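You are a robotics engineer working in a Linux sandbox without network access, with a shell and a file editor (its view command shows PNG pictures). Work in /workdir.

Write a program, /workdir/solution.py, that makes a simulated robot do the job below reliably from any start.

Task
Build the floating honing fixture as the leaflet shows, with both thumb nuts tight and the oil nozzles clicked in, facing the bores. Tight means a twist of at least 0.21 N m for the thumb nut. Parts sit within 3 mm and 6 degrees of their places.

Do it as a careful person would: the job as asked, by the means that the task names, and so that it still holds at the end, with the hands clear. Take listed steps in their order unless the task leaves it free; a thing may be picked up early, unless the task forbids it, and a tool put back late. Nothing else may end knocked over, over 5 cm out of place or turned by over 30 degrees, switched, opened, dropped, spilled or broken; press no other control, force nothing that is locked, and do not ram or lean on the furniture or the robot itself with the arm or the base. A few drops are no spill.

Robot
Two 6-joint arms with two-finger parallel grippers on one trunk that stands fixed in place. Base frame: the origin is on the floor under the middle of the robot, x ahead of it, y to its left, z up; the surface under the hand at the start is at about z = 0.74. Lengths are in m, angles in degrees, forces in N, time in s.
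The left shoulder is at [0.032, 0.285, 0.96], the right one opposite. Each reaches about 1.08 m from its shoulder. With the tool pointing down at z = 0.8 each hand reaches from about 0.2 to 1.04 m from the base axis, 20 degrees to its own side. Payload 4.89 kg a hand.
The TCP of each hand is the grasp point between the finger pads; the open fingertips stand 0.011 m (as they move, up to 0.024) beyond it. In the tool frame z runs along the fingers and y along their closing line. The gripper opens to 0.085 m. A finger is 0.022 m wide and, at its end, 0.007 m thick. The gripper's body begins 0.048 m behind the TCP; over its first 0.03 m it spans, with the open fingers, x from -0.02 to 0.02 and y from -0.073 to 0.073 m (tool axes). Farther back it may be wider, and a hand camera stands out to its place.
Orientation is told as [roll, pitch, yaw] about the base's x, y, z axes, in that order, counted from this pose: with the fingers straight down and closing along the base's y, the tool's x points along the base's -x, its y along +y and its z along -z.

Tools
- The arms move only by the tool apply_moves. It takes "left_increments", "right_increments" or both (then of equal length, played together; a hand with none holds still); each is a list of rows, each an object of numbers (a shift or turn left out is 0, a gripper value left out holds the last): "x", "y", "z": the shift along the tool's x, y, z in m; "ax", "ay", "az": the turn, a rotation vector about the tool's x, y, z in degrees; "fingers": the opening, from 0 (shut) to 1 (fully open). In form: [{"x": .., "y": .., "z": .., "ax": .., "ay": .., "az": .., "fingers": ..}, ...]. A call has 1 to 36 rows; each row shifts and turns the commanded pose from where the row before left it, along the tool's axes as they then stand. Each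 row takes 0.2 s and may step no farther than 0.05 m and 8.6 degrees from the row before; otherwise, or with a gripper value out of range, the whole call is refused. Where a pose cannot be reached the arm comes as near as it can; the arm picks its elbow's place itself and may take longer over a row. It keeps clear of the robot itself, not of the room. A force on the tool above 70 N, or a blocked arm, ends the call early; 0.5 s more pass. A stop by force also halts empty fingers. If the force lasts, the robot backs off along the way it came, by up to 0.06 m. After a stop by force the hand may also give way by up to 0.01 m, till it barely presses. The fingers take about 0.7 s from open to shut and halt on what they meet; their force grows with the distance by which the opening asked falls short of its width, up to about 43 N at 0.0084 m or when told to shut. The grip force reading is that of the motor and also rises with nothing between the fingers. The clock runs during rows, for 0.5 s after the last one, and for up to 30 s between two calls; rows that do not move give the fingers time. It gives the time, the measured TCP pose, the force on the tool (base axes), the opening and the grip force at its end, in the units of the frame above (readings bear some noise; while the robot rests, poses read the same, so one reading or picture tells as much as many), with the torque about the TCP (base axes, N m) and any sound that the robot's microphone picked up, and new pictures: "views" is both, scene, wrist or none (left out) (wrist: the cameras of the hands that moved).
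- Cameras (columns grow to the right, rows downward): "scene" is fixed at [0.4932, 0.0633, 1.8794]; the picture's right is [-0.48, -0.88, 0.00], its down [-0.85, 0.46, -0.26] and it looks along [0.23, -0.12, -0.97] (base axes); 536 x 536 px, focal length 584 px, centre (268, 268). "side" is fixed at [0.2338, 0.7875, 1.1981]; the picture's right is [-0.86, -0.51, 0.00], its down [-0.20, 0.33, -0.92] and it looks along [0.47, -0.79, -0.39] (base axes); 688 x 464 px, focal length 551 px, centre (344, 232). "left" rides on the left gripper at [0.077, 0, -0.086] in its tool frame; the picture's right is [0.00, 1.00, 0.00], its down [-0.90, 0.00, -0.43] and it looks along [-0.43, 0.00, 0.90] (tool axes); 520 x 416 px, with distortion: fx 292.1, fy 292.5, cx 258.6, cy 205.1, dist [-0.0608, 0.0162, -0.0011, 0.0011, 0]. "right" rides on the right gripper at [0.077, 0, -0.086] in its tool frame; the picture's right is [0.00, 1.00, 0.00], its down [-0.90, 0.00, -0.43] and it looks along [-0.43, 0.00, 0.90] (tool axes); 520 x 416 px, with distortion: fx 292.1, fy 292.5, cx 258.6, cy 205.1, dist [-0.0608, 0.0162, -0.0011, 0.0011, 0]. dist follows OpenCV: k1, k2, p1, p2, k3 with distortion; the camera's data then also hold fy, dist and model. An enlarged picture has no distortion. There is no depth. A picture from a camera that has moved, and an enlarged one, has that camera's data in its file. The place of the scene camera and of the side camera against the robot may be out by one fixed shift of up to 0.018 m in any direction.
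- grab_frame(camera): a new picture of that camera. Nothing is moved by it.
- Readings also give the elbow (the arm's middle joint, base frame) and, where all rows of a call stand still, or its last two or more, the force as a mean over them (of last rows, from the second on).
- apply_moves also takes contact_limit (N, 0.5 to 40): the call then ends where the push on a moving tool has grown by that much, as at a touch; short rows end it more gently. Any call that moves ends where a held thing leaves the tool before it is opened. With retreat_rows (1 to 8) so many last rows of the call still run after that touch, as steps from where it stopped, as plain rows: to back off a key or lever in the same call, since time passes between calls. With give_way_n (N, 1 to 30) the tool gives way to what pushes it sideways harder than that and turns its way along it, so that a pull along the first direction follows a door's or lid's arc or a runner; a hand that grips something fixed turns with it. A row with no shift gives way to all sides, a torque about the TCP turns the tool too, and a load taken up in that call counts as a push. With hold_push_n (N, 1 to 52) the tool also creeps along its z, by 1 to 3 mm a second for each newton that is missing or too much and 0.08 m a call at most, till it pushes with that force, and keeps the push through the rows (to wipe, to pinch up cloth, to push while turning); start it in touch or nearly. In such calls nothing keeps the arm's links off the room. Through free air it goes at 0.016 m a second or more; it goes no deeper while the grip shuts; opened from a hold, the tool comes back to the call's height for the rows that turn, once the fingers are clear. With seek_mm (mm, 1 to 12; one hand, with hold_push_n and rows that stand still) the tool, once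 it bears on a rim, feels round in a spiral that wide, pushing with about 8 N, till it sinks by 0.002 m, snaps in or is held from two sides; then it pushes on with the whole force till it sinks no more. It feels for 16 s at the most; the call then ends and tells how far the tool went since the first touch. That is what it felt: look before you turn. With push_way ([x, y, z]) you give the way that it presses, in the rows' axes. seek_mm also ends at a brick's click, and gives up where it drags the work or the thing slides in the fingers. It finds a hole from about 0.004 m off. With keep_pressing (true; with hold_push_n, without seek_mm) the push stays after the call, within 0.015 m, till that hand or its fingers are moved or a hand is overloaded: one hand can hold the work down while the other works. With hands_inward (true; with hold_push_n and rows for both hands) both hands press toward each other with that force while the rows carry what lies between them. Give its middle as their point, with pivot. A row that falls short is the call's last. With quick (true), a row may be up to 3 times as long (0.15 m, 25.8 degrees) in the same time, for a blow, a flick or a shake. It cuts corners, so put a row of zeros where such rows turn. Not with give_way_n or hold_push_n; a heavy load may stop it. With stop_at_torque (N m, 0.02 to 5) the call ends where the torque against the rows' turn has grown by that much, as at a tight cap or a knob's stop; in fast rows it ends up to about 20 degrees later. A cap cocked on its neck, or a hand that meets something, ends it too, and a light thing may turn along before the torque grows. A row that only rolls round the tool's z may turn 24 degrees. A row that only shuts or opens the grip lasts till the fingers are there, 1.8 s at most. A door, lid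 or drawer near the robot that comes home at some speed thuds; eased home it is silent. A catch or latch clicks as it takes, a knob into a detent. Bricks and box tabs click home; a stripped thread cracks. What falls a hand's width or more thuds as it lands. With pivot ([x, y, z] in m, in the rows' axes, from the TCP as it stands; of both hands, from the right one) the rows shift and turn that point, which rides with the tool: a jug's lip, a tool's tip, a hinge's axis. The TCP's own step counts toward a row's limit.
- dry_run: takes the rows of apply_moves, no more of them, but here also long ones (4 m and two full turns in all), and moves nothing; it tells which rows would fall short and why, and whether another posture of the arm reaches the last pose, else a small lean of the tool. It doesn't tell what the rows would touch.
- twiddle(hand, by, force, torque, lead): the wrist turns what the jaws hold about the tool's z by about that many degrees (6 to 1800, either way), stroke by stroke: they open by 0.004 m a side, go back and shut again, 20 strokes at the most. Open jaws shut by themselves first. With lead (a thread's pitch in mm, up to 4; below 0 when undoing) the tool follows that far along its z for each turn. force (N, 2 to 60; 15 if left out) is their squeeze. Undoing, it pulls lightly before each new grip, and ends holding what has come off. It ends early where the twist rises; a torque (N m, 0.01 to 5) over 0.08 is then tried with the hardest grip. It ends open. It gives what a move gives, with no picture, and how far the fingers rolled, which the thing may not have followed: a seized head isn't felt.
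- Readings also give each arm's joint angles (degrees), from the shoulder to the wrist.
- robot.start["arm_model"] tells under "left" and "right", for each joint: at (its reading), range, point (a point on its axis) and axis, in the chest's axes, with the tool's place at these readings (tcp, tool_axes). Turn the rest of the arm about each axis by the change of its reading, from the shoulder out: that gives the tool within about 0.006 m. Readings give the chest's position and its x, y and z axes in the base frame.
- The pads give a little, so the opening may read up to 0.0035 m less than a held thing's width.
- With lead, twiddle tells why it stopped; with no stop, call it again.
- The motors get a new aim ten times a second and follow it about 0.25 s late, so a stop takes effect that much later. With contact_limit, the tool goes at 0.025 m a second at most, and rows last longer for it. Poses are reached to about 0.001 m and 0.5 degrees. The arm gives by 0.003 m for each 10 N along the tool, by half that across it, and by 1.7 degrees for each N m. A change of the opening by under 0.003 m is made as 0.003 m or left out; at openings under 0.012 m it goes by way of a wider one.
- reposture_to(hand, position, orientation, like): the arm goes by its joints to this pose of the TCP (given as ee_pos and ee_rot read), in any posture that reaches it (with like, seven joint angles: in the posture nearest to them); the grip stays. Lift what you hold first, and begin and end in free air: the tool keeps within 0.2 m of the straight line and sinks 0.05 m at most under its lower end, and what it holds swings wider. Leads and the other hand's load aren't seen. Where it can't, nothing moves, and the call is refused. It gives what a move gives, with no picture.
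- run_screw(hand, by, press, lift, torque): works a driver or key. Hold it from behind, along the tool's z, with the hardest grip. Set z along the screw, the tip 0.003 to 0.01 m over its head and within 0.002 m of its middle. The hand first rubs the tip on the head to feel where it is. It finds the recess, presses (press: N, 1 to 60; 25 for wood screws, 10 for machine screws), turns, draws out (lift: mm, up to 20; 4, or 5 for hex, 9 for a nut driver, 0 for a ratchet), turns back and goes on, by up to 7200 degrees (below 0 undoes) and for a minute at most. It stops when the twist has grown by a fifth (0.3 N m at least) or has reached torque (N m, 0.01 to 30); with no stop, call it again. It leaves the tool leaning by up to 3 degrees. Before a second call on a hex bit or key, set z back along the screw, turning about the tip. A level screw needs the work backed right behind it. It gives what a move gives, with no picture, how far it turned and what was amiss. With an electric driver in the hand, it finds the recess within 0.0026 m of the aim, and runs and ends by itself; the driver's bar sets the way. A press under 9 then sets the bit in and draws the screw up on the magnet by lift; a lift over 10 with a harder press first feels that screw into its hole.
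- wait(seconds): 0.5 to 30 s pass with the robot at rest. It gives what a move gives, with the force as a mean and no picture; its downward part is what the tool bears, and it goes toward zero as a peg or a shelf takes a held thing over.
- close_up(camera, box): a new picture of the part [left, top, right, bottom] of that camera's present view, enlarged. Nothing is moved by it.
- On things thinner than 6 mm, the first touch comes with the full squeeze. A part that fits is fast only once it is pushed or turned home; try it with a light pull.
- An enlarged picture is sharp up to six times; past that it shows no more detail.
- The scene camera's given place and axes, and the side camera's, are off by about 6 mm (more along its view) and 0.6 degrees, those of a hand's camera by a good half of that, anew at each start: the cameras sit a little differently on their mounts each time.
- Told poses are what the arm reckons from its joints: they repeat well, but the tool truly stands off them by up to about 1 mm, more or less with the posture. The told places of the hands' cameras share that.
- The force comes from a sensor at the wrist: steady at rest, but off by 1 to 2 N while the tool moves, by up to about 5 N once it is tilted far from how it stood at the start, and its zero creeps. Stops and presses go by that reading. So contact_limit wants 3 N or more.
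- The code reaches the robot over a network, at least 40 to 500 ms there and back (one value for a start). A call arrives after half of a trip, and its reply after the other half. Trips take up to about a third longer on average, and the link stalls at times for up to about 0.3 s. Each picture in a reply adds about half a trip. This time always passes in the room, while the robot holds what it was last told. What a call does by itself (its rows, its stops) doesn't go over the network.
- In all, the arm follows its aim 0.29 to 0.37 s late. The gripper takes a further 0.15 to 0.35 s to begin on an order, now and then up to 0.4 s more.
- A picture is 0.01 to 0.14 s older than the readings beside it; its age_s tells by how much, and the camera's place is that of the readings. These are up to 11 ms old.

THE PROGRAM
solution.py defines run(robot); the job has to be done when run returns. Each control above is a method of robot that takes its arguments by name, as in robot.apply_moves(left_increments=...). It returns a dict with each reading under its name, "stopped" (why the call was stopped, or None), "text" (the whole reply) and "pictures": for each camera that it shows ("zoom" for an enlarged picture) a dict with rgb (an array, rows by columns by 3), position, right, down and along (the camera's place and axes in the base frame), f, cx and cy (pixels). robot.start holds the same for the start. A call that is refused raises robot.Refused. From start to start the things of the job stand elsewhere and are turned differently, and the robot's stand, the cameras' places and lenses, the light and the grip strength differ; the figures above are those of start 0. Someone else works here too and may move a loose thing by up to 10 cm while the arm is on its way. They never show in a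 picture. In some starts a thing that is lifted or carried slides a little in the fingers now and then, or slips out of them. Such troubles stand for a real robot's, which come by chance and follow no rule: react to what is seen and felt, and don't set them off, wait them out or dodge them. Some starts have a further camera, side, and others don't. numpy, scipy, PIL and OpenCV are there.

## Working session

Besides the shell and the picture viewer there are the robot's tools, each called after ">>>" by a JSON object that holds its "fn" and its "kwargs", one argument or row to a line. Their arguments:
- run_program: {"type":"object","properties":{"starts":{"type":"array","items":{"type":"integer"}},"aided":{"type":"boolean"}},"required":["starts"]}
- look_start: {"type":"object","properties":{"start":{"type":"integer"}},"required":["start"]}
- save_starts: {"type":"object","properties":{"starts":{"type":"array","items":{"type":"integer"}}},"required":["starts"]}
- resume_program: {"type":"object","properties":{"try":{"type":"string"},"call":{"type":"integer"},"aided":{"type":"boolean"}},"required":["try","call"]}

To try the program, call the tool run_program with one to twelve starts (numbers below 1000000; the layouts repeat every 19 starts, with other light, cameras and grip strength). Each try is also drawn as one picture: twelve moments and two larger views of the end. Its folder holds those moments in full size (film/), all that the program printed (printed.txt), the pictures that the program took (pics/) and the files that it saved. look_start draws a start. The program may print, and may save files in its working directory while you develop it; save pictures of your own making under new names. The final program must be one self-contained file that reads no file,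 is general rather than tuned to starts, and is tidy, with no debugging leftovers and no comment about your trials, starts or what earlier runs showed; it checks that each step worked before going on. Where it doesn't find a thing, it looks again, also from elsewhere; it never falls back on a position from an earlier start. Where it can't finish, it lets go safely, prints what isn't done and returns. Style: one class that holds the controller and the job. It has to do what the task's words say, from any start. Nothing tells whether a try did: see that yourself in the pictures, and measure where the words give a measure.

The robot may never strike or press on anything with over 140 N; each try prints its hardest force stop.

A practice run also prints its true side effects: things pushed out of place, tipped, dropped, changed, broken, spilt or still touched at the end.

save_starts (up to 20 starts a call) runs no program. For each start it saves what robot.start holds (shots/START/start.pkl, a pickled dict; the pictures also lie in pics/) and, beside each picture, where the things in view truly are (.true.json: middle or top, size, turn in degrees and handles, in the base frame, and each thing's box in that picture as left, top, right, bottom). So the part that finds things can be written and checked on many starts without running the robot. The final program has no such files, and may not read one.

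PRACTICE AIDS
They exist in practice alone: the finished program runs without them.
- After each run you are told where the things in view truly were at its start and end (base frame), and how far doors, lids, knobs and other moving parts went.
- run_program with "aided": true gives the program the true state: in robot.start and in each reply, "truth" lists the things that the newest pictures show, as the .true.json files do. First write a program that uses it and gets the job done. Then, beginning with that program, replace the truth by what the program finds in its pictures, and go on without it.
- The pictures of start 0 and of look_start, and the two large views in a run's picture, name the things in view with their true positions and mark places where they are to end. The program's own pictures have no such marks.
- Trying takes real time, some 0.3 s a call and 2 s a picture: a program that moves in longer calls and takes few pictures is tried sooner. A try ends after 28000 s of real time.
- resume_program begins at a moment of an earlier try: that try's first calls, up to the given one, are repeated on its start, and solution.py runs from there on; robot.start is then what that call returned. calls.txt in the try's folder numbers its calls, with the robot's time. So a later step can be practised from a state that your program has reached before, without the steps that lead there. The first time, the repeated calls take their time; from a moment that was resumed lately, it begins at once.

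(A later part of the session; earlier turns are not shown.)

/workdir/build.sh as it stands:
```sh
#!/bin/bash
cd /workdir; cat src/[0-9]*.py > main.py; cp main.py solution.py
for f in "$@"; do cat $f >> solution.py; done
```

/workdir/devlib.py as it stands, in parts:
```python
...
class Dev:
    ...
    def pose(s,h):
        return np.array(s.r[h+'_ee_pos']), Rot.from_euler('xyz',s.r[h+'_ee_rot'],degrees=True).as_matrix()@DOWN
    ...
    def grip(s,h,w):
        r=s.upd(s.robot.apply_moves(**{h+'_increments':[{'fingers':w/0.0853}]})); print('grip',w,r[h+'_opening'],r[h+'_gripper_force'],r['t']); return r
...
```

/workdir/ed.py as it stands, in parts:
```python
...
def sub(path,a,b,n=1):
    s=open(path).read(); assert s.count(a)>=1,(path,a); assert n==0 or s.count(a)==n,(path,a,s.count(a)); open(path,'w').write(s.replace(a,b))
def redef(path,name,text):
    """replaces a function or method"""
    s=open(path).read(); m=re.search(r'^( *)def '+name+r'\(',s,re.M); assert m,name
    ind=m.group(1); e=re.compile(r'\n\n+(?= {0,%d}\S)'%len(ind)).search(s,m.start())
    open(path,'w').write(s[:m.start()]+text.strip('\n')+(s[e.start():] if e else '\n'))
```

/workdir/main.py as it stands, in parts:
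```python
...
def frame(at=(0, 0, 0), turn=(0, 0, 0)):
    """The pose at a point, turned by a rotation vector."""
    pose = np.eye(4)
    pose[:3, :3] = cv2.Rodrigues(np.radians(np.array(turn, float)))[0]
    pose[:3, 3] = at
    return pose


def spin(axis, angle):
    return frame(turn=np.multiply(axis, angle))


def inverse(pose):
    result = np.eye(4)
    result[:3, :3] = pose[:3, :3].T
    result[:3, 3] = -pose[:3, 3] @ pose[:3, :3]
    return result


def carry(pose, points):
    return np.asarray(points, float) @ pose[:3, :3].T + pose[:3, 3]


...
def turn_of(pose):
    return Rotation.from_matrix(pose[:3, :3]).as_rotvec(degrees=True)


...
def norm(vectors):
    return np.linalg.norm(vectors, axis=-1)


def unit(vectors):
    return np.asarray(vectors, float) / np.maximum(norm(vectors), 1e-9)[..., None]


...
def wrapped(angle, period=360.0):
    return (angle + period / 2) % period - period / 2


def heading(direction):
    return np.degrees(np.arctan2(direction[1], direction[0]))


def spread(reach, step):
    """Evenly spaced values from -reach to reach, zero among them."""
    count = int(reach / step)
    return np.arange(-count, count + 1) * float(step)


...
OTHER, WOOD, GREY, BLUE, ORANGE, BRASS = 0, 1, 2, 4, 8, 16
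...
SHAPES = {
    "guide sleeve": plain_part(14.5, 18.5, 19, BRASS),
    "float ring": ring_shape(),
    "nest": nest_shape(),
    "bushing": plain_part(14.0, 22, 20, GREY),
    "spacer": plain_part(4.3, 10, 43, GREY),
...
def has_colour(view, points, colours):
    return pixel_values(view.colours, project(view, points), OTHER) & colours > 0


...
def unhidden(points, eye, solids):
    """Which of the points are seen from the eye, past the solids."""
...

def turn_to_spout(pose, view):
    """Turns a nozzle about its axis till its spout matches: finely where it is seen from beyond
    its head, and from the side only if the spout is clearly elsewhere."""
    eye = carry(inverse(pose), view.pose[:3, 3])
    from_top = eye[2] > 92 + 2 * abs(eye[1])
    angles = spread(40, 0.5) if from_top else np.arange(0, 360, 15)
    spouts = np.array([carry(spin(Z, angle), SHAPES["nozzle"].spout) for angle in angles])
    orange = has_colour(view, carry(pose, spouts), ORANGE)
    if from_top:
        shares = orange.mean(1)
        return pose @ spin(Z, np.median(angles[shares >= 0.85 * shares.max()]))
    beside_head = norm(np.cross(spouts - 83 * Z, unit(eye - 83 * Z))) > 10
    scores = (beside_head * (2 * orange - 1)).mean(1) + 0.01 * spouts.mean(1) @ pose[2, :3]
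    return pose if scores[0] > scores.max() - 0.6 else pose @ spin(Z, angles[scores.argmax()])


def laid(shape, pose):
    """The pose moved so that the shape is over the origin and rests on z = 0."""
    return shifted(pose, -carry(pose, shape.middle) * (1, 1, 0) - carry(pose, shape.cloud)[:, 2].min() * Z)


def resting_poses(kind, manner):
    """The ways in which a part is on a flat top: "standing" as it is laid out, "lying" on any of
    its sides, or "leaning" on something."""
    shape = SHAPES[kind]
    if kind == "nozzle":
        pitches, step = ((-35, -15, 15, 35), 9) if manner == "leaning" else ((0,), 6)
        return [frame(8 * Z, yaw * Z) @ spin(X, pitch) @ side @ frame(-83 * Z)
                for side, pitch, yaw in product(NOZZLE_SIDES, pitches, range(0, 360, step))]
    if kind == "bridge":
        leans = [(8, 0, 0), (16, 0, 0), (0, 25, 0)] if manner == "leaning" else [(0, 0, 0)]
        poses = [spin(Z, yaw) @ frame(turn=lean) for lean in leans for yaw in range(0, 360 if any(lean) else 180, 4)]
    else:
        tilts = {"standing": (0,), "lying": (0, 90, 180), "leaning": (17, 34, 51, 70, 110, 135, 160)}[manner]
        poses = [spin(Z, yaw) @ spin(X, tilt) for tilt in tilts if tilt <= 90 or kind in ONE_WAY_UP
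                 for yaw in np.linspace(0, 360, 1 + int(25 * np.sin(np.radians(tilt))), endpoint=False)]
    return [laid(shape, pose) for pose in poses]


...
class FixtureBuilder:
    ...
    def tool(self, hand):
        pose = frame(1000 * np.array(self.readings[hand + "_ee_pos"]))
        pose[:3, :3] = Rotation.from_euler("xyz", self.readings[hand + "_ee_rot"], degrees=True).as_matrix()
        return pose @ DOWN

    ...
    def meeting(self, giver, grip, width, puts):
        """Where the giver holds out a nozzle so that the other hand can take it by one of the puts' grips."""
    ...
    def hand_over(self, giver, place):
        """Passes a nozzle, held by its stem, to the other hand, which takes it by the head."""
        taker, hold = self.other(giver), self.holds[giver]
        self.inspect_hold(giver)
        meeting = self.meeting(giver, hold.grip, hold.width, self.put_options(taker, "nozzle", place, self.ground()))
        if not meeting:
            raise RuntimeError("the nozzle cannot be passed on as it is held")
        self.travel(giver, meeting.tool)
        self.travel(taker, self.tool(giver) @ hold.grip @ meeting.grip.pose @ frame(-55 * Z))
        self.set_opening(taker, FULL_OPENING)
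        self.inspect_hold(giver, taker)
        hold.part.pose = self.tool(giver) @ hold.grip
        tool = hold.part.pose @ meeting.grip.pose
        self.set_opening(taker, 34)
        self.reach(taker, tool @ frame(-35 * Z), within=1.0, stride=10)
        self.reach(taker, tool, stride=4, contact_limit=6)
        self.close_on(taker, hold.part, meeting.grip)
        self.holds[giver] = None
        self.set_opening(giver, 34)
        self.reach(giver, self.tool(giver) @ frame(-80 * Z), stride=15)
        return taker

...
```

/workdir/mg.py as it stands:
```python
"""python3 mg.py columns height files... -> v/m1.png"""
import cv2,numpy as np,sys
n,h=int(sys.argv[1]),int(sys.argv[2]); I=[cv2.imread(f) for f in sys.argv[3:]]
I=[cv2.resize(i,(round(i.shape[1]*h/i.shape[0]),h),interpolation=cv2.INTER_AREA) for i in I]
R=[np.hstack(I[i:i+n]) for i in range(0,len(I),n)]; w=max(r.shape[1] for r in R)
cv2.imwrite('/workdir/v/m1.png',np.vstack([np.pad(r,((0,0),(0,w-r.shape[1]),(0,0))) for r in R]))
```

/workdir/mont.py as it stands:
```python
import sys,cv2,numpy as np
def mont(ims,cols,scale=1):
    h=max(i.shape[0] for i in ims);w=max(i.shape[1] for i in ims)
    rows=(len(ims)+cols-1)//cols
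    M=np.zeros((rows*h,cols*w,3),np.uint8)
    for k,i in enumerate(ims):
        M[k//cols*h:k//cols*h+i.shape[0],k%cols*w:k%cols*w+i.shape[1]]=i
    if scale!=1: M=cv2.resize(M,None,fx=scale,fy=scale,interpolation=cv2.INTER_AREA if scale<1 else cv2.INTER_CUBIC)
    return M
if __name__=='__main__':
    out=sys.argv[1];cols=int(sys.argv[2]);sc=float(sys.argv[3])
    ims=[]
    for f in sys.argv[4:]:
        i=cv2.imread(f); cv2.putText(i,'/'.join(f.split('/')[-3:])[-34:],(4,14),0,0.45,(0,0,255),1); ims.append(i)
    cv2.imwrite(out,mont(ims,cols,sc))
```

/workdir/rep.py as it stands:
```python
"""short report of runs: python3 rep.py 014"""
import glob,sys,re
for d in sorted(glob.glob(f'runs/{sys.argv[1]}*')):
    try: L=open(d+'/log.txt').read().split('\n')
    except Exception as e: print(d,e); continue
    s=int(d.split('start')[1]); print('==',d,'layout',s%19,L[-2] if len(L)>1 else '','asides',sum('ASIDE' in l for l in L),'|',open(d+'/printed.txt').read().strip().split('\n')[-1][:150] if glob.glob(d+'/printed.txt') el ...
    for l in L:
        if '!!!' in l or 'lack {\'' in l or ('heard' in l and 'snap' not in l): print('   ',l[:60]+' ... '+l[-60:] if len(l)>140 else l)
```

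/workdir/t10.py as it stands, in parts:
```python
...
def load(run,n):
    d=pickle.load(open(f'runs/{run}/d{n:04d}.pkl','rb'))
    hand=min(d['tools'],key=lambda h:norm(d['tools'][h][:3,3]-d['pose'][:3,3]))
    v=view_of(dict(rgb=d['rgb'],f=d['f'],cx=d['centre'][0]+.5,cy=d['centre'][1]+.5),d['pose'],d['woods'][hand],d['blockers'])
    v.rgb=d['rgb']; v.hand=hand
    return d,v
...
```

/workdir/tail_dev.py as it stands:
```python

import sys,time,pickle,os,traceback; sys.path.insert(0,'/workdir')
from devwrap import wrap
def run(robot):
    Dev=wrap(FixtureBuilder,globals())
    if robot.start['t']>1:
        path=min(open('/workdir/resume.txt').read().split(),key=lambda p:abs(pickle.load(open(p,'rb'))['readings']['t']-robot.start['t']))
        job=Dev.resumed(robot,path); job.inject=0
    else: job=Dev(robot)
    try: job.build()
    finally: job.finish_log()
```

```bash
cd /workdir; python3 rep.py 025; for s in 175 194; do echo == $s; grep -n -B14 -A6 "did not get through" runs/025_start$s/log.txt | cut -c1-230; done
```

```text
== runs/025_start175 layout 4 [561 1361s] cpu 89 asides 4 | The fixture is built.
    [371 1019s]   ~ apply_moves {} [0.6628, 0.0471, 0.8971] F [- ... ng left the tool; the commanded pose is now the measured one
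    [371 1019s] !!! the nozzle has slipped out of the left hand
    [471 1204s] !!! the left hand did not get through: stopped i ... ose now lies on the row's line, as far along as the tool got
== runs/025_start190 layout 0 [478 1350s] cpu 78 asides 2 | The fixture is built.
    [198 425s] !!! the bushing has slipped out of the right hand
== runs/025_start191 layout 1 [484 1219s] cpu 97 asides 1 | The fixture is built.
    [88 154s] !!! the float ring is not where it was seen
    [214 380s] !!! the bushing has slipped out of the right hand
== runs/025_start192 layout 2 [486 1230s] cpu 104 asides 2 | The fixture is built.
    [42 98s] lack {'float ring': 1}
    [141 276s] !!! the left hand has missed the float ring
    [281 509s] !!! the spacer is not where it was seen
== runs/025_start193 layout 3 [520 1234s] cpu 108 asides 1 | The fixture is built.
    [291 508s] !!! the bridge has slipped out of the left hand
    [306 524s] !!! the bridge is not where it was seen
    [320 543s] !!! the bridge is not where it was seen
    [334 565s] !!! the bridge is not where it was seen
== runs/025_start194 layout 4 [492 1364s] cpu 79 asides 3 | The fixture is built.
    [402 1182s] !!! the left hand did not get through: stopped i ... ose now lies on the row's line, as far along as the tool got
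== runs/025_start195 layout 5 [528 1461s] cpu 86 asides 3 | The fixture is built.
    [187 384s] !!! the bushing is not where it was seen
    [316 656s]   ~ apply_moves {} [0.8129, -0.0191, 0.879] F [0. ... ng left the tool; the commanded pose is now the measured one
    [316 656s] !!! the thumb nut has slipped out of the right hand
== runs/025_start196 layout 6 [550 1508s] cpu 97 asides 3 | The fixture is built.
    [55 136s] !!! the guide sleeve has slipped out of the left hand
    [133 293s] !!! the float ring is not where it was seen
    [328 685s] !!! the fingers met something beside the bridge
    [471 1334s] !!! the nozzle has slipped out of the right hand
== runs/025_start197 layout 7 [480 1279s] cpu 79 asides 3 | The fixture is built.
    [139 274s] !!! the fingers met something beside the nest
== runs/025_start198 layout 8 [556 1325s] cpu 101 asides 2 | The fixture is built.
    [132 242s] !!! the fingers met something beside the nest
    [177 305s] !!! the nest does not go in
    [248 411s] !!! the bushing has slipped out of the left hand
    [447 1118s] !!! the nozzle has slipped out of the right hand
== runs/025_start199 layout 9 [542 1383s] cpu 90 asides 4 | The fixture is built.
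    [72 141s]   ~ apply_moves {} [0.6674, -0.0816, 0.8459] F [0. ... ng left the tool; the commanded pose is now the measured one
    [72 141s] !!! the guide sleeve has slipped out of the right hand
    [463 1241s] !!! the nozzle has slipped out of the left hand
== runs/025_start200 layout 10 [589 1439s] cpu 103 asides 7 | The fixture is built.
    [41 86s] lack {'float ring': 1}
    [157 294s] !!! the bridge has slipped out of the left hand
    [319 578s] !!! the spacer has slipped out of the right hand
== 175
170-[431 1128s] hold nozzle shift [-1.2 -0.  -0.1] [-0.1 -0.5 -7.3] sup=0.74 col=0.98 sig=0.71 mer=0.73
171-[432 1128s] plate [-0.  -0.2 -0. ][-0.  0.  0.] sup=0.95 col=0.97 sig=0.40 mer=0.93
172-[435 1134s] feel nozzle 6.0 F [-0.3, -0.8, -2.9]
173-[435 1134s] IN nozzle off [0.3 0.4 6. ] cost 0.4 [859.8 136.3 842.6] tilt0.3 yaw172.6 F [-0.3, -0.8, -2.9]
174-[442 1144s] inspect left nozzle [862.  135.4 754.2] tilt0.0 yaw-179.5 moved [-0.4  0.2  0.5] sup=0.74 col=0.98 sig=0.74 mer=0.73
175-[448 1155s]   ~ apply_moves {'hold_push_n': 15, 'push_way': [-0.0048644944439974885, -0.0032682006061508675, 0.999982827631857]} [0.863, 0.1343, 0.8698] F [-0.9, -0.4, 15.3] T [0.09, 0.08, 0.0] op 0.0 
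176-[449 1157s]   ~ apply_moves {'hold_push_n': 25, 'push_way': [-0.0048644944439974885, -0.0032682006061508675, 0.999982827631857]} [0.8631, 0.1348, 0.8658] F [-4.0, 0.8, 23.3] T [0.11, 0.21, 0.02] op 0.0 heard: snap
177-[453 1161s] SEAT left nozzle [-0.8 -0.5 -0.4] tilt1.4 yaw0.3 sup=0.81 col=0.98 sig=0.72 mer=0.80
178-[453 1161s] CHECKPOINT 453
179-[458 1175s] inspect right nozzle [ 966.9 -198.   756.4] tilt85.2 yaw-0.4 moved [-1.4  0.4  1.4] sup=0.83 col=0.99 sig=0.91 mer=0.82
180-[458 1175s] GRASP right nozzle ('stem', 20, 30, 0, 0) cost 4.8 open 28
181-[462 1183s] closed 13.9 of 14.0 F [1.8, 0.4, 0.5] 57.7
182-[464 1184s] hold nozzle shift [-0.3  2.7  0.6] [-99.4  -1.  -36.3] sup=0.72 col=0.98 sig=0.69 mer=0.71
183-[468 1197s] hold nozzle shift [ 1.  -1.8  0.4] [ 3.  -0.2  1. ] sup=0.71 col=0.81 sig=0.80 mer=0.62
184:[471 1204s] !!! the left hand did not get through: stopped in row 8 (left hand): the force on the tool changed by as much as was asked; the commanded pose now lies on the row's line, as far along as the tool got
185-[480 1224s] ASIDE nozzle [610.2 -81.4 747.5] tilt89.1 yaw-25.1
186-[491 1230s] survey [('nozzle', 625, -39, 753, 0.0, 0.93)] lack {}
187-[491 1230s] CHECKPOINT 491
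188-[494 1240s] NEST [(array([-4.2, -0.1,  0. ]), 0.32), (array([3., 0., 0.]), 0.43), (array([ 4.8, -0.1,  0.1]), 0.1)] sup=0.32 col=0.40 sig=0.13 mer=0.18
189-[504 1263s] inspect right nozzle [627.6 -83.8 747.5] tilt89.1 yaw-176.8 moved [ 0.3  0.9 -4.9] sup=0.85 col=0.99 sig=0.91 mer=0.85
190-[504 1263s] GRASP right nozzle ('stem', 0, 38, 0, 0) cost 0.1 open 28
== 194
151-[360 1083s] hold nozzle shift [ 1.   1.  -0.8] [-2.9 -0.3 -0.1] sup=0.84 col=0.98 sig=0.72 mer=0.83
152-[365 1094s] closed 16.1 of 16.0 F [-1.8, 1.9, 2.3] 44.7
153-[372 1113s] hold nozzle shift [-0.5 -1.4  0.3] [  0.6  -0.9 -11.2] sup=0.75 col=0.98 sig=0.71 mer=0.74
154-[373 1113s] plate [-0.  -0.2  0. ][-0.  0. -0.] sup=0.94 col=0.97 sig=0.40 mer=0.92
155-[377 1122s] feel nozzle 6.3 F [0.2, 0.0, 0.1]
156-[377 1122s] IN nozzle off [-0.1 -0.3  6.3] cost 0.5 [860.9 135.8 843. ] tilt0.7 yaw168.8 F [0.2, 0.0, 0.1]
157-[378 1126s]   ~ apply_moves {'contact_limit': 30} [0.8612, 0.1359, 0.8446] F [-2.2, -0.8, 17.4] T [-0.03, 0.34, 0.02] op 0.0156 heard: snap
158-[384 1134s] SEAT left nozzle [-0.3 -0.2 -0.4] tilt1.3 yaw-1.1 sup=0.78 col=0.98 sig=0.72 mer=0.77
159-[384 1134s] CHECKPOINT 384
160-[389 1150s] inspect right nozzle [ 965.1 -198.5  755.9] tilt84.7 yaw-0.3 moved [-0.6  0.6  2.7] sup=0.87 col=0.99 sig=0.91 mer=0.86
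161-[389 1150s] GRASP right nozzle ('stem', 20, 30, 0, 0) cost 4.4 open 28
162-[393 1159s] closed 13.9 of 14.0 F [-0.5, 0.2, 1.4] 44.6
163-[395 1161s] hold nozzle shift [-0.2  1.3  0.3] [-99.2  -1.3 -36.1] sup=0.75 col=0.98 sig=0.66 mer=0.74
164-[399 1174s] hold nozzle shift [ 0.5 -1.4  0.5] [ 0.8 -0.5 -0.2] sup=0.67 col=0.81 sig=0.80 mer=0.58
165:[402 1182s] !!! the left hand did not get through: stopped in row 8 (left hand): the force on the tool changed by as much as was asked; the commanded pose now lies on the row's line, as far along as the tool got
166-[411 1205s] ASIDE nozzle [611.4 -82.2 746.2] tilt89.1 yaw-23.7
167-[422 1212s] survey [('nozzle', 624, -40, 751, 0.0, 0.84)] lack {}
168-[422 1212s] CHECKPOINT 422
169-[424 1224s] NEST [(array([-3.2,  0. , -0. ]), 0.32), (array([-0.3,  0. ,  0. ]), 0.73), (array([ 6.3, -0. ,  0. ]), 0.34)] sup=0.32 col=0.67 sig=0.11 mer=0.25
170-[434 1249s] inspect right nozzle [629.9 -85.2 746.2] tilt89.1 yaw-174.8 moved [ 1.2  0.8 -3.4] sup=0.83 col=0.99 sig=0.91 mer=0.83
171-[434 1249s] GRASP right nozzle ('stem', 0, 38, 0, 0) cost 0.1 open 28
```

View /workdir/runs/025_start199/film.png

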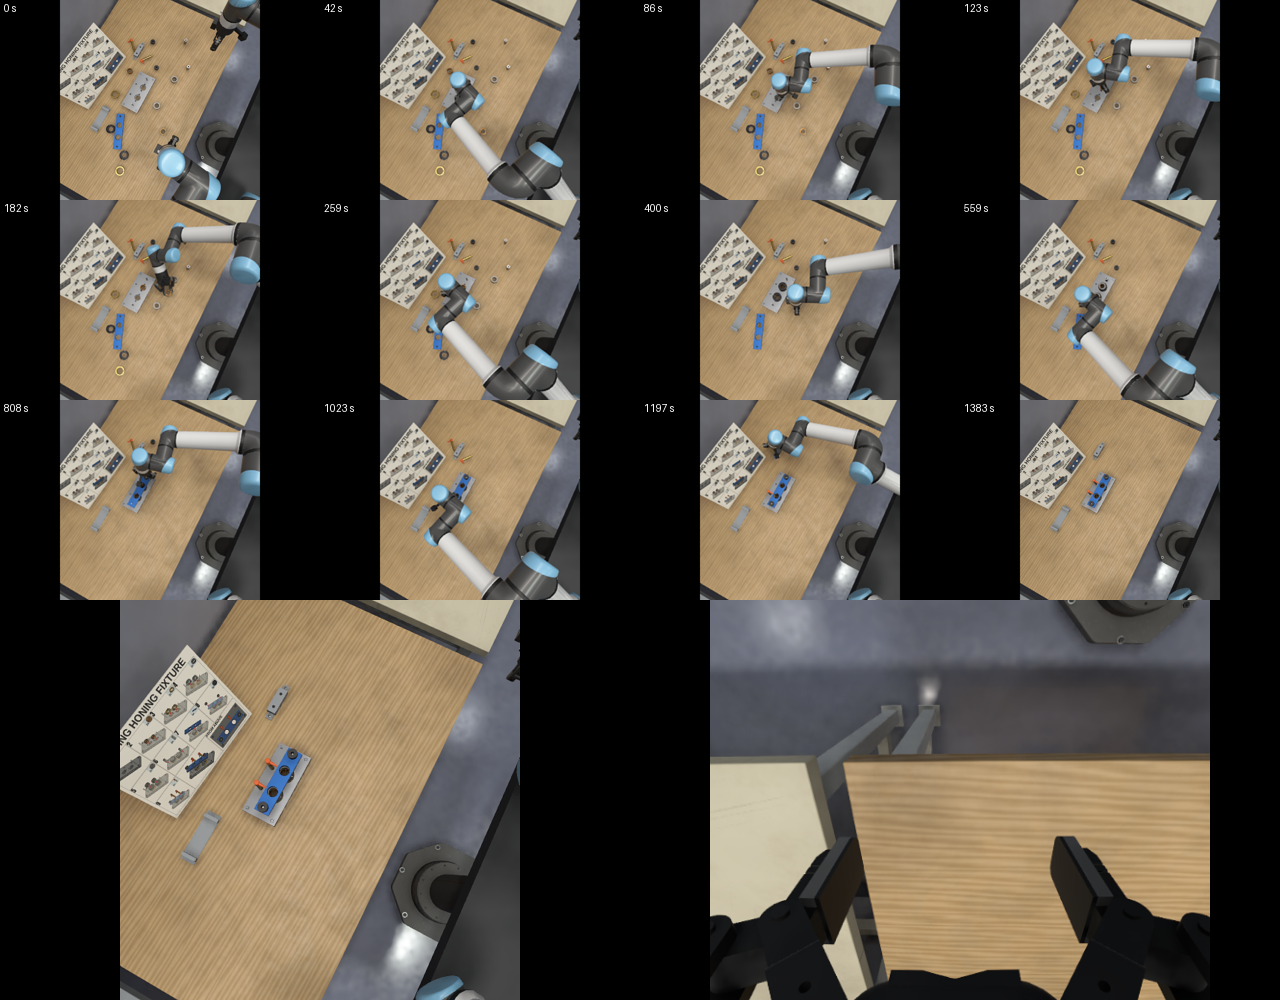

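```bash
cd /workdir && python3 mg.py 3 400 runs/025_start175/d0458*.jpg runs/025_start175/d0464*.jpg runs/025_start175/d0468*.jpg runs/025_start194/d0389*.jpg runs/025_start194/d0395*.jpg runs/025_start194/d0399*.jpg; grep -n "^47[01]\|^ *47[01]" runs/025_start175/calls.txt | cut -c1-300
```

```text
470:470 1201.2 s apply_moves
471:471 1203.5 s apply_moves
```

View /workdir/v/m1.png

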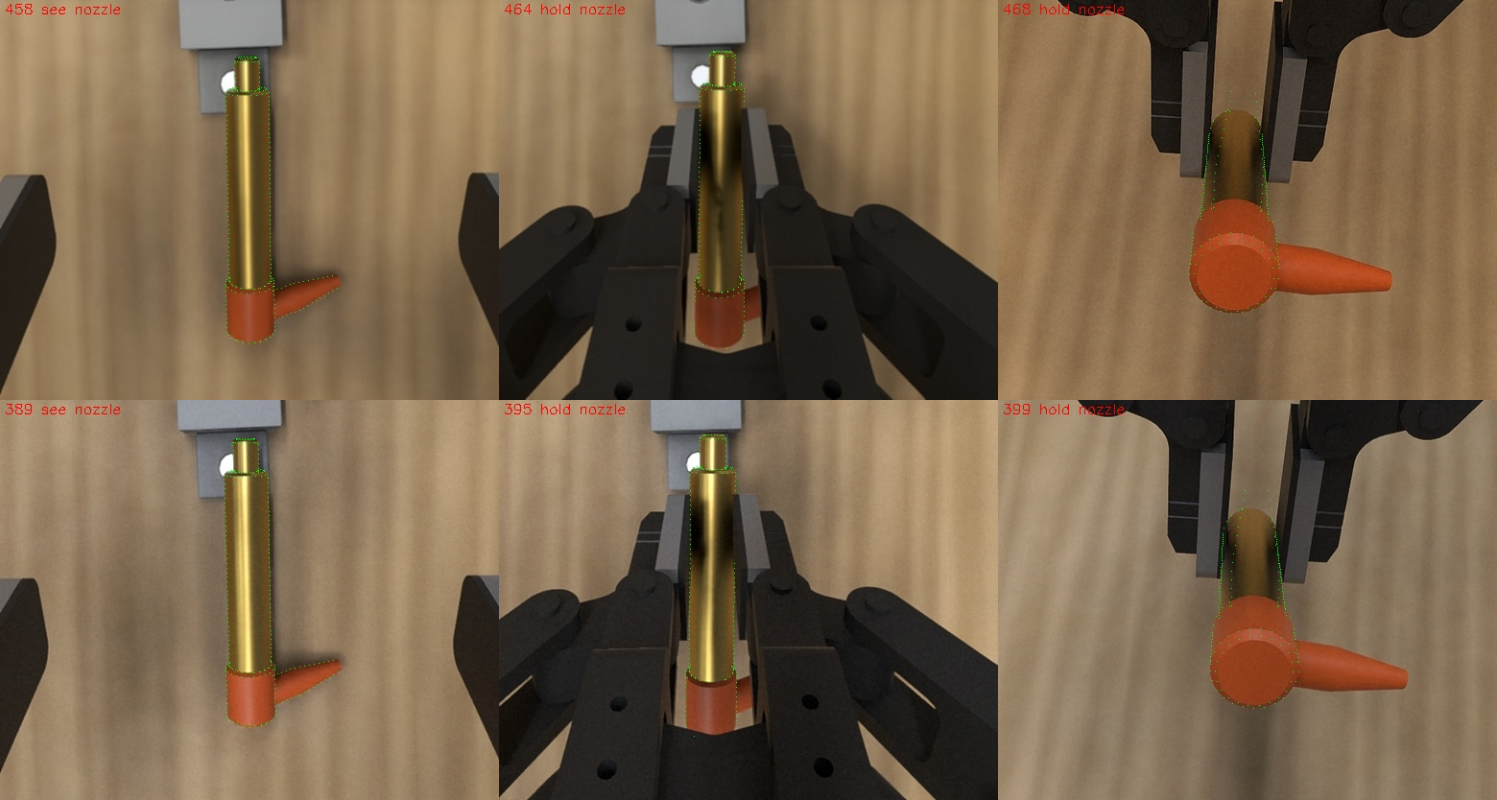

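```bash
cd /workdir && cat t28.py; cat dv.py; cat ed.py
```

```text
"""re-run inspect on logged close views: python3 t28.py glob kind"""
from t10 import *
import glob,sys,re
class Fake(FixtureBuilder):
    def __init__(s): pass
    def part_view(s,hand,part,margin=8):
        d,v=load(s.run,s.n); return v
ims=[];cnt=0
for f in sorted(glob.glob(f'runs/{sys.argv[1]}/d*_see_{sys.argv[2]}.jpg')):
    run=f.split('/')[1]; n=int(f.split('/')[2][1:5])
    d,v=load(run,n); kind,pose=d['items'][0]
    cks=[int(c.split('ck')[-1][:-4]) for c in glob.glob(f'runs/{run}/ck*.pkl')]; cks=[c for c in cks if c<=n]
    if not cks: continue
    j=Fake(); j.doubts=[]; vars(j).update(pickle.load(open(f'runs/{run}/ck{max(cks)}.pkl','rb'))); j.run,j.n=run,n
    line=[l for l in open(f'runs/{run}/log.txt') if l.startswith(f'[{n} ') and 'inspect' in l][0]
    moved=np.array(re.search(r'moved \[(.*?)\]',line).group(1).split(),float)
    own=[t for t in j.things if t.loose and t.kind==kind]
    if own: j.things=without(j.things,min(own,key=lambda t:norm(t.pose[:3,3]-pose[:3,3])))
    part=Record(kind=kind,pose=shifted(pose,-moved),loose=True); j.things.append(part)
    old=judge(SHAPES[kind],pose,[v])['merit']; cnt+=1
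    try: j.inspect(v.hand,part)
    except RuntimeError as e:
        if old>.45: print(run,n,'LOST',old)
        continue
    new=judge(SHAPES[kind],part.pose,[v])['merit']; C=SHAPES[kind].cloud
    dev=distance(placed(SHAPES[kind].solids,pose),carry(part.pose,C)).max()
    low=lambda p:carry(p,C)[:,2].min()-j.table
    if dev>1.2 or not lies_flat(kind,part.pose,floor_at(j.plate,centre_of(part))) and not upright(part.pose):
        print(run,n,kind,'dev %.1f merit %.2f -> %.2f low %.1f -> %.1f tilt %.1f -> %.1f spout up %.2f -> %.2f'%(dev,old,new,low(pose),low(part.pose),angle_between(pose[:3,2],Z),angle_between(part.pose[:3,2],Z),pose[2,0],part.pose[2,0]),flush=True)
print(cnt)
from main import *
import pickle,time
from mont import mont
np.set_printoptions(precision=2,suppress=True,linewidth=200)
def draw(rgb,view,items,scale=1):
    im=cv2.resize(rgb[:,:,::-1].copy(),None,fx=scale,fy=scale,interpolation=cv2.INTER_CUBIC)
    for shape,pose in items:
        P,T=visible_edges(shape,pose,view)
        if len(P):
            for u in (project(view,carry(pose,P))+.5)*scale-.5:
                cv2.circle(im,(int(round(u[0])),int(round(u[1]))),0 if scale<2 else 1,(0,255,0),-1)
    return im
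def show(r): return f"{r.pose[:3,3]} tilt {angle_between(r.pose[:3,2],Z):.1f} yaw {heading(r.pose[:3,0]):.1f} sup {r.support:.2f} col {r.colour:.2f} sight {r.sight:.2f}"
import re
V='/workdir/src/3_vision.py'; P='/workdir/src/4_planning.py'; S='/workdir/src/2_shapes.py'; J='/workdir/src/5_job.py'; Gm='/workdir/src/1_geometry.py'
def sub(path,a,b,n=1):
    s=open(path).read(); assert s.count(a)>=1,(path,a); assert n==0 or s.count(a)==n,(path,a,s.count(a)); open(path,'w').write(s.replace(a,b))
def redef(path,name,text):
    """replaces a function or method"""
    s=open(path).read(); m=re.search(r'^( *)def '+name+r'\(',s,re.M); assert m,name
    ind=m.group(1); e=re.compile(r'\n\n+(?= {0,%d}\S)'%len(ind)).search(s,m.start())
    open(path,'w').write(s[:m.start()]+text.strip('\n')+(s[e.start():] if e else '\n'))
```

```bash
cd /workdir && grep -h "hold nozzle shift" runs/02[2-5]_*/log.txt | python3 -c "
import sys,re,numpy as np
for l in sys.stdin:
    m=re.findall(r'\[([^\]]*)\]',l); t=np.array(m[2].split(),float)
    if np.linalg.norm(t)>20: print(l.strip())
"; grep -n "" runs/025_start193/log.txt | sed -n '/bridge has slipped/,+32p' | cut -c1-220
```

```text
[476 1209s] hold nozzle shift [-0.6 -1.2  0.6] [-99.3   0.2 -37.8] sup=0.79 col=0.99 sig=0.75 mer=0.79
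[496 1223s] hold nozzle shift [-0.2  3.   0.5] [-101.   -1.  -36.] sup=0.73 col=0.98 sig=0.72 mer=0.72
[464 1184s] hold nozzle shift [-0.3  2.7  0.6] [-99.4  -1.  -36.3] sup=0.72 col=0.98 sig=0.69 mer=0.71
[395 1161s] hold nozzle shift [-0.2  1.3  0.3] [-99.2  -1.3 -36.1] sup=0.75 col=0.98 sig=0.66 mer=0.74
115:[291 508s] !!! the bridge has slipped out of the left hand
116:[303 515s] survey [('bridge', 752, 124, 786, 1.0, 0.79)] lack {}
117:[303 515s] CHECKPOINT 303
118:[306 524s] inspect left bridge [753.2 122.7 779.9] tilt17.0 yaw68.2 moved [0. 0. 0.] sup=0.21 col=0.59 sig=0.72 mer=0.15
119:[306 524s] !!! the bridge is not where it was seen
120:[317 535s] survey [] lack {}
121:[317 535s] CHECKPOINT 317
122:[320 543s] inspect left bridge [753.2 122.7 779.8] tilt16.9 yaw68.4 moved [0. 0. 0.] sup=0.21 col=0.59 sig=0.73 mer=0.15
123:[320 543s] !!! the bridge is not where it was seen
124:[331 555s] survey [] lack {}
125:[331 555s] CHECKPOINT 331
126:[334 565s] inspect left bridge [753.3 122.7 779.8] tilt16.9 yaw68.3 moved [0. 0. 0.] sup=0.21 col=0.59 sig=0.72 mer=0.15
127:[334 565s] !!! the bridge is not where it was seen
128:[347 590s] survey [('bridge', 756, 129, 789, 0.6, 0.5)] lack {}
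129:[347 590s] CHECKPOINT 347
130:[349 599s] inspect left bridge [758.4 131.9 785.6] tilt49.3 yaw-94.5 moved [-0.3 -0.6  0.6] sup=0.86 col=0.99 sig=0.88 mer=0.85
131:[349 599s] GRASP left bridge (0, 0, 0) cost 1.2 open 57.0
132:[353 608s] closed 48.5 of 48.0 F [-0.8, 0.8, -0.1] 39.9
133:[358 615s] hold bridge shift [ 0.5  0.7 -0.6] [-0.5  0.8 -0.2] sup=0.85 col=0.99 sig=0.73 mer=0.84
134:[359 615s] plate [ 0.1 -0.4 -0. ][-0.  0.  0.] sup=0.81 col=0.94 sig=0.19 mer=0.78
135:[361 622s] feel bridge 1.1 F [-0.9, 0.4, -1.3]
136:[361 622s] IN bridge off [ 0.1 -1.   1.1] cost 0.1 [810.   99.  826.4] tilt0.7 yaw89.9 F [-0.9, 0.4, -1.3]
137:[365 626s] SEAT left bridge [ 0.4 -0.1  1.8] tilt0.6 yaw-0.1 sup=0.95 col=0.99 sig=0.90 mer=0.94
138:[365 626s] CHECKPOINT 365
139:[367 628s] NEST [(array([ 5. , -0.1,  0.1]), 0.22), (array([-0.4, -0. ,  0. ]), 0.01), (array([-6.,  0.,  0.]), 0.0)] sup=0.22 col=0.33 sig=0.19 mer=0.12
140:[377 641s] NEST [(array([ 4.9,  0. , -0. ]), 0.23), (array([ 2.6,  0.1, -0. ]), 0.22), (array([-6.,  0.,  0.]), 0.0)] sup=0.23 col=0.40 sig=0.20 mer=0.14
141:[386 654s] inspect left thumb nut [634.3 -14.2 738.9] tilt0.0 yaw-0.0 moved [ 2.6 -1.4 -0.5] sup=0.88 col=0.98 sig=0.80 mer=0.86
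142:[386 654s] GRASP left thumb nut (0, 7, 0, 0) cost 0.2 open 45.6
143:[391 663s] closed 31.5 of 31.6 F [-0.7, 0.2, 1.3] 40.9
144:[395 668s] hold thumb nut shift [-0.4  0.6 -0.3] [ 0.2 -0.2 -0. ] sup=0.83 col=0.98 sig=0.79 mer=0.82
145:[396 668s] plate [ 0.2 -0.3  0. ][-0. -0. -0.] sup=0.90 col=0.94 sig=0.22 mer=0.86
146:[400 674s] feel thumb nut 6.8 F [-0.3, 0.3, 1.4]
147:[400 674s] IN thumb nut off [ 0.9 -0.   6.8] cost 0.0 [810.9 191.1 845.5] tilt0.3 yaw150.2 F [-0.3, 0.3, 1.4]
```

```bash
cd /workdir && cat > e10.py <<'EOF'
from ed import *
redef(V,'turn_to_spout','''
def turn_to_spout(pose, view):
    """Turns a nozzle about its axis till its spout matches: finely where it is seen from beyond
    its head, and else only if the spout is clearly elsewhere."""
    def spouts_at(angles):
        spouts = np.array([carry(spin(Z, angle), SHAPES["nozzle"].spout) for angle in angles])
        return spouts, has_colour(view, carry(pose, spouts), ORANGE)

    eye = carry(inverse(pose), view.pose[:3, 3])
    angles = spread(40, 0.5)
    shares = spouts_at(angles)[1].mean(1)
    if eye[2] > 92 + 2 * abs(eye[1]) and shares.max() > 0.45:
        return pose @ spin(Z, np.median(angles[shares >= 0.85 * shares.max()]))
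    angles = np.arange(0, 360, 15)
    spouts, orange = spouts_at(angles)
    telling = norm(np.cross(spouts - 83 * Z, unit(eye - 83 * Z))) > 10
    telling[telling] = unhidden(carry(pose, spouts[telling]), view.pose[:3, 3], view.blockers)
    scores = (telling * (2 * orange - 1)).mean(1) + 0.01 * spouts.mean(1) @ pose[2, :3]
    return pose if scores[0] > scores.max() - 0.6 else pose @ spin(Z, angles[scores.argmax()])
''')
sub(J,'''        tool = hold.part.pose @ meeting.grip.pose
''','''        tool = hold.part.pose @ meeting.grip.pose
        if norm(turn_of(inverse(self.tool(taker)) @ tool)) > 45:
            raise RuntimeError("the nozzle has turned in the fingers")
''')
EOF
cp main.py main_old.py; python3 e10.py && ./build.sh tail_dev.py && cat t10.py | head -30; python3 mg.py 2 450 runs/025_start193/d0306*.jpg runs/025_start193/d0349*.jpg
```

```text
from dv import *
def load(run,n):
    d=pickle.load(open(f'runs/{run}/d{n:04d}.pkl','rb'))
    hand=min(d['tools'],key=lambda h:norm(d['tools'][h][:3,3]-d['pose'][:3,3]))
    v=view_of(dict(rgb=d['rgb'],f=d['f'],cx=d['centre'][0]+.5,cy=d['centre'][1]+.5),d['pose'],d['woods'][hand],d['blockers'])
    v.rgb=d['rgb']; v.hand=hand
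    return d,v
if __name__=='__main__':
    ims=[]
    for n in (291,312,62,403):
        d,v=load('009_start14',n); kind,pose=d['items'][0]; sh=SHAPES[kind]
        print(n,kind,judge(sh,pose,[v]))
        if kind=='nozzle':
            f=fit(sh,levelled(kind,pose,d['table']),[v],[3,3,.05,.05,.05,3],3.0,np.eye(4)); print(show(f))
            ims.append(draw(v.rgb,v,[(sh,f.pose)]))
        else:
            for z in (-6,-4,-2,0,2,4):
                p=frame((*pose[:2,3],(760 if kind=='spacer' else 748)+z))
                ray=pose[:3,3]-v.pose[:3,3]; p[:2,3]+=ray[:2]*(p[2,3]-pose[2,3])/ray[2]
                f=fit(sh,p,[v],[2,2,.05,.5,.5,3],2.0); print('  ',z,show(f))
                if z==0: ims.append(draw(v.rgb,v,[(sh,f.pose)]))
    cv2.imwrite('v/m1.png',np.vstack([np.hstack(ims[:2]),np.hstack(ims[2:])]))
```

View /workdir/v/m1.png

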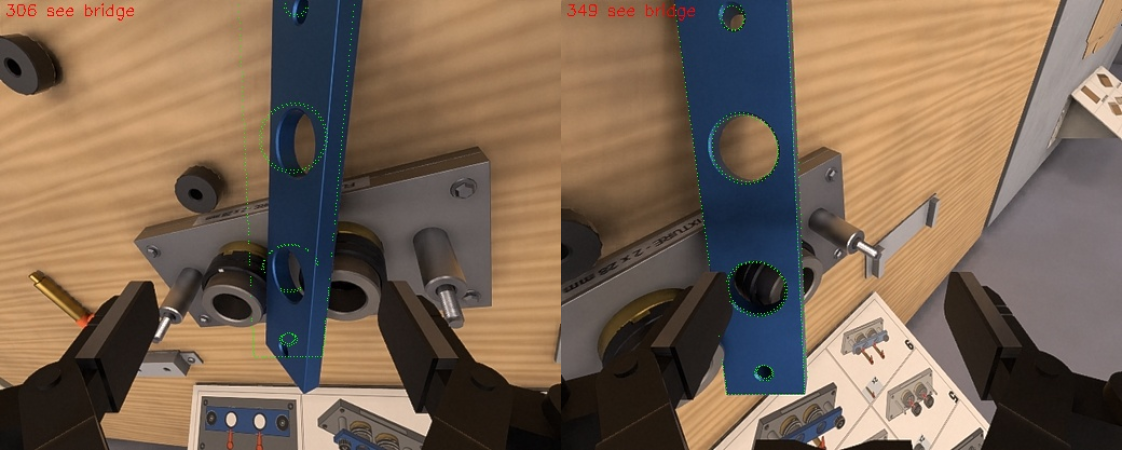

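```bash
cd /workdir && python3 - <<'EOF'
from ed import *
sub(V,'''        leans = [(8, 0, 0), (16, 0, 0), (0, 25, 0)] if manner == "leaning" else [(0, 0, 0)]
        poses = [spin(Z, yaw) @ frame(turn=lean) for lean in leans for yaw in range(0, 360 if any(lean) else 180, 4)]
''','''        leans = [(8, 0), (16, 0), (0, 25), (0, 55), (14, 45), (14, -45)] if manner == "leaning" else [(0, 0)]
        poses = [spin(Z, yaw) @ spin(X, pitch) @ spin(Y, roll)
                 for pitch, roll in leans for yaw in range(0, 360 if pitch or roll else 180, 4)]
''')
EOF
./build.sh tail_dev.py; cat > t41.py <<'EOF'
from t10 import *
import glob,main_old
n=0
for f in sorted(glob.glob('runs/02[3-5]*/d*_nozzle.jpg')):
    run=f.split('/')[1]; k=int(f.split('/')[2][1:5])
    try: d,v=load(run,k)
    except Exception: continue
    kind,pose=d['items'][0]
    if kind!='nozzle': continue
    n+=1
    a=main_old.turn_to_spout(pose,v); b=turn_to_spout(pose,v)
    da,db=(heading((inverse(pose)@x)[:3,0]) for x in (a,b))
    if abs(wrapped(da-db))>1 or abs(db)>10: print(f,round(da),round(db),flush=True)
print(n)
for run,k in (('025_start175',464),('025_start194',395)):
    d,v=load(run,k); pose=d['items'][0][1]
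    for t in (-105,105):
        p=pose@spin(Z,t); print(run,t,[round(heading((inverse(p)@g(p,v))[:3,0])) for g in (main_old.turn_to_spout,turn_to_spout)])
EOF
(timeout 550 python3 t41.py &
timeout 500 python3 t28.py 025_start193 bridge; cat t19.py; wait)
```

```text
025_start193 306 bridge dev 26.9 merit 0.17 -> 0.90 low 13.6 -> 1.9 tilt 17.0 -> 49.7 spout up -0.20 -> -0.72
runs/024_start175/d0500_hold_nozzle.jpg 0 -105
runs/025_start175/d0468_hold_nozzle.jpg 0 -105
025_start193 320 bridge dev 27.6 merit 0.16 -> 0.90 low 13.9 -> 2.4 tilt 16.9 -> 49.7 spout up -0.21 -> -0.72
runs/025_start194/d0399_hold_nozzle.jpg 0 -105
522
025_start175 -105 [105, 0]
025_start175 105 [-105, 0]
025_start194 -105 [105, 0]
025_start194 105 [-105, 0]
025_start193 334 bridge dev 27.2 merit 0.17 -> 0.90 low 13.6 -> 2.3 tilt 16.9 -> 49.7 spout up -0.20 -> -0.72
025_start193 349 bridge dev 0.0 merit 0.85 -> 0.85 low 2.0 -> 2.0 tilt 49.3 -> 49.3 spout up -0.71 -> -0.71
5
"""python3 t19.py run mosaic_index checkpoint kind x y : what the survey sees there"""
from t15 import *
import main
run,idx,ck,kind,x,y=sys.argv[1:7]; c=np.array([float(x),float(y),745])
m=mos(run,mosaics(run)[int(idx)]); ck=pickle.load(open(f'runs/{run}/ck{ck}.pkl','rb'))
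v=view_of(m,told_pose(m)@ck['corrections']['scene'],ck['woods']['scene']); col=v.colours.copy()
old=main.find_parts
def spy(k,*a):
    F=old(k,*a)
    if k==kind:
        for f in F[:4]: print(k,a[-1],show(f),'%.2f'%f.merit)
    return F
main.find_parts=spy
L=find_loose_parts(v,[t for t in ck['things'] if not t.loose],ck['table'])
print([(p.kind,round(float(p.merit),2),*centre_of(p).round().astype(int).tolist()) for p in L if p.kind==kind or norm(centre_of(p)-c)<60])
u=project(v,c[None])[0].astype(int); sl=(slice(max(0,u[1]-100),u[1]+100),slice(max(0,u[0]-120),u[0]+120))
k=col[sl]; K=np.dstack([(k&GREY>0)*255,(k&WOOD>0)*110+(k&BRASS>0)*145,(k&(BRASS|ORANGE)>0)*255]).astype(np.uint8)
cv2.imwrite(sys.argv[7] if len(sys.argv)>7 else 'v/m1.png',cv2.resize(np.hstack([m['rgb'][sl][:,:,::-1],K]),None,fx=2,fy=2))
```

```bash
cd /workdir && for s in 196 197 198; do echo == $s; grep -B5 -A4 "met something\|does not go in" runs/025_start$s/log.txt | cut -c1-200; done; grep -B18 "does not go in" runs/025_start198/log.txt | cut -c1-200
```

```text
== 196
[319 668s] IN spacer off [ 0.7  0.7 -0.4] cost 0.2 [859.4 145.2 815.7] tilt19.4 yaw-90.9 F [-1.2, 3.6, 3.6]
[323 673s] SEAT left spacer [0.7 0.  1. ] tilt0.3 yaw0.2 sup=0.92 col=0.95 sig=0.88 mer=0.89
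[323 673s] CHECKPOINT 323
[325 678s] inspect left bridge [570.5 179.8 739.6] tilt0.0 yaw121.4 moved [ 0.7 -0.   0. ] sup=0.77 col=0.99 sig=1.00 mer=0.76
[325 678s] GRASP left bridge (0, 0, 0) cost 0.0 open 62
[328 685s] !!! the fingers met something beside the bridge
[340 693s] survey [('bridge', 550, 107, 754, 1.0, 0.94)] lack {}
[340 693s] CHECKPOINT 340
[342 707s] NEST [(array([0.4, 0.1, 0.2]), 0.6), (array([-3., -0., -0.]), 0.3), (array([ 3.9, -0.2, -0. ]), 0.28)] sup=0.60 col=0.75 sig=0.96 mer=0.50
[344 709s] NEST [(array([-0. ,  0.2,  0.5]), 0.59), (array([ 3.3, -0.1,  0. ]), 0.28), (array([-3.5, -0. , -0.2]), 0.27)] sup=0.59 col=0.78 sig=0.96 mer=0.50
== 197
[132 257s] SEAT left float ring [0.8 0.7 0. ] tilt0.6 yaw-0.2 sup=0.90 col=0.98 sig=0.91 mer=0.89
[132 257s] CHECKPOINT 132
[134 262s] inspect left nest [627.7 311.  740.1] tilt0.0 yaw71.3 moved [-0.7 -1.1 -0.6] sup=0.87 col=0.99 sig=0.96 mer=0.86
[136 267s] inspect left nest [627.8 311.5 740.1] tilt0.0 yaw71.5 moved [0.1 0.5 0. ] sup=0.83 col=0.99 sig=0.96 mer=0.82
[136 267s] GRASP left nest (0, 3, 135, 0) cost 0.0 open 68.0
[139 274s] !!! the fingers met something beside the nest
[152 284s] survey [('nest', 582, 334, 750, 1.0, 0.95)] lack {}
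[152 284s] CHECKPOINT 152
[154 294s] inspect left nest [581.6 333.1 740.1] tilt0.0 yaw69.8 moved [-0.9 -1.  -0.7] sup=0.87 col=0.99 sig=0.96 mer=0.86
[156 299s] inspect left nest [582.1 333.5 740.1] tilt0.0 yaw69.8 moved [0.4 0.4 0. ] sup=0.83 col=0.99 sig=0.96 mer=0.82
== 198
[125 227s] SEAT left float ring [ 0.1 -0.5  0.4] tilt0.3 yaw-0.2 sup=0.95 col=0.98 sig=0.94 mer=0.94
[125 227s] CHECKPOINT 125
[127 231s] inspect left nest [686.3  20.8 739.7] tilt0.0 yaw73.0 moved [ 2.  -1.2 -0.8] sup=0.73 col=0.99 sig=0.96 mer=0.72
[129 235s] inspect left nest [686.5  21.3 739.7] tilt0.0 yaw73.1 moved [0.2 0.5 0. ] sup=0.80 col=0.99 sig=0.96 mer=0.80
[129 235s] GRASP left nest (0, 3, 135, 0) cost 0.0 open 68.0
[132 242s] !!! the fingers met something beside the nest
[144 251s] survey [('nest', 694, 80, 750, 1.0, 0.98)] lack {}
[144 251s] CHECKPOINT 144
[146 262s] inspect left nest [696.1  78.9 739.7] tilt0.0 yaw73.4 moved [ 2.3 -1.5 -1.2] sup=0.74 col=0.99 sig=0.96 mer=0.73
[148 266s] inspect left nest [695.8  79.3 739.7] tilt0.0 yaw73.5 moved [-0.3  0.4  0. ] sup=0.78 col=0.99 sig=0.96 mer=0.78
--
[165 290s] plate [ 0.3 -0.2 -0. ][-0.   0.  -0.1] sup=0.93 col=0.96 sig=0.39 mer=0.90
[169 296s] feel nest 4.6 F [-0.2, 0.5, -0.3]
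[171 298s] hold nest shift [-0.1  0.2 -0.3] [ 0.   0.1 -0.1] sup=0.82 col=0.99 sig=0.95 mer=0.81
[172 298s] plate [ 0.6 -0.3  0. ][-0. -0. -0.] sup=0.93 col=0.96 sig=0.39 mer=0.91
[176 304s] feel nest 4.7 F [0.3, 0.3, -0.1]
[177 305s] !!! the nest does not go in
[184 317s] ASIDE nest [670.5  39.8 739.7] tilt0.0 yaw0.1
[195 324s] survey [] lack {}
[195 324s] CHECKPOINT 195
[198 336s] inspect left nest [670.4  39.9 739.7] tilt0.0 yaw172.6 moved [-0.1  0.1  0. ] sup=0.73 col=0.99 sig=0.96 mer=0.72
[129 235s] inspect left nest [686.5  21.3 739.7] tilt0.0 yaw73.1 moved [0.2 0.5 0. ] sup=0.80 col=0.99 sig=0.96 mer=0.80
[129 235s] GRASP left nest (0, 3, 135, 0) cost 0.0 open 68.0
[132 242s] !!! the fingers met something beside the nest
[144 251s] survey [('nest', 694, 80, 750, 1.0, 0.98)] lack {}
[144 251s] CHECKPOINT 144
[146 262s] inspect left nest [696.1  78.9 739.7] tilt0.0 yaw73.4 moved [ 2.3 -1.5 -1.2] sup=0.74 col=0.99 sig=0.96 mer=0.73
[148 266s] inspect left nest [695.8  79.3 739.7] tilt0.0 yaw73.5 moved [-0.3  0.4  0. ] sup=0.78 col=0.99 sig=0.96 mer=0.78
[148 266s] GRASP left nest (0, 3, 135, 0) cost 0.0 open 68.0
[153 276s] closed 54.0 of 54.0 F [0.3, 0.1, -0.3] 36.6
[157 282s] hold nest shift [1.2 0.3 1.3] [-0.1  0.5 -1.5] sup=0.82 col=0.99 sig=0.95 mer=0.81
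[158 282s] plate [0.3 0.  0. ][-0. -0. -0.] sup=0.93 col=0.98 sig=0.39 mer=0.92
[162 289s] feel nest 4.4 F [-0.4, 0.8, 0.8]
[164 290s] hold nest shift [-0.3  0.1  0. ] [-0.1  0.5 -0.1] sup=0.82 col=0.99 sig=0.95 mer=0.81
[165 290s] plate [ 0.3 -0.2 -0. ][-0.   0.  -0.1] sup=0.93 col=0.96 sig=0.39 mer=0.90
[169 296s] feel nest 4.6 F [-0.2, 0.5, -0.3]
[171 298s] hold nest shift [-0.1  0.2 -0.3] [ 0.   0.1 -0.1] sup=0.82 col=0.99 sig=0.95 mer=0.81
[172 298s] plate [ 0.6 -0.3  0. ][-0. -0. -0.] sup=0.93 col=0.96 sig=0.39 mer=0.91
[176 304s] feel nest 4.7 F [0.3, 0.3, -0.1]
[177 305s] !!! the nest does not go in
```

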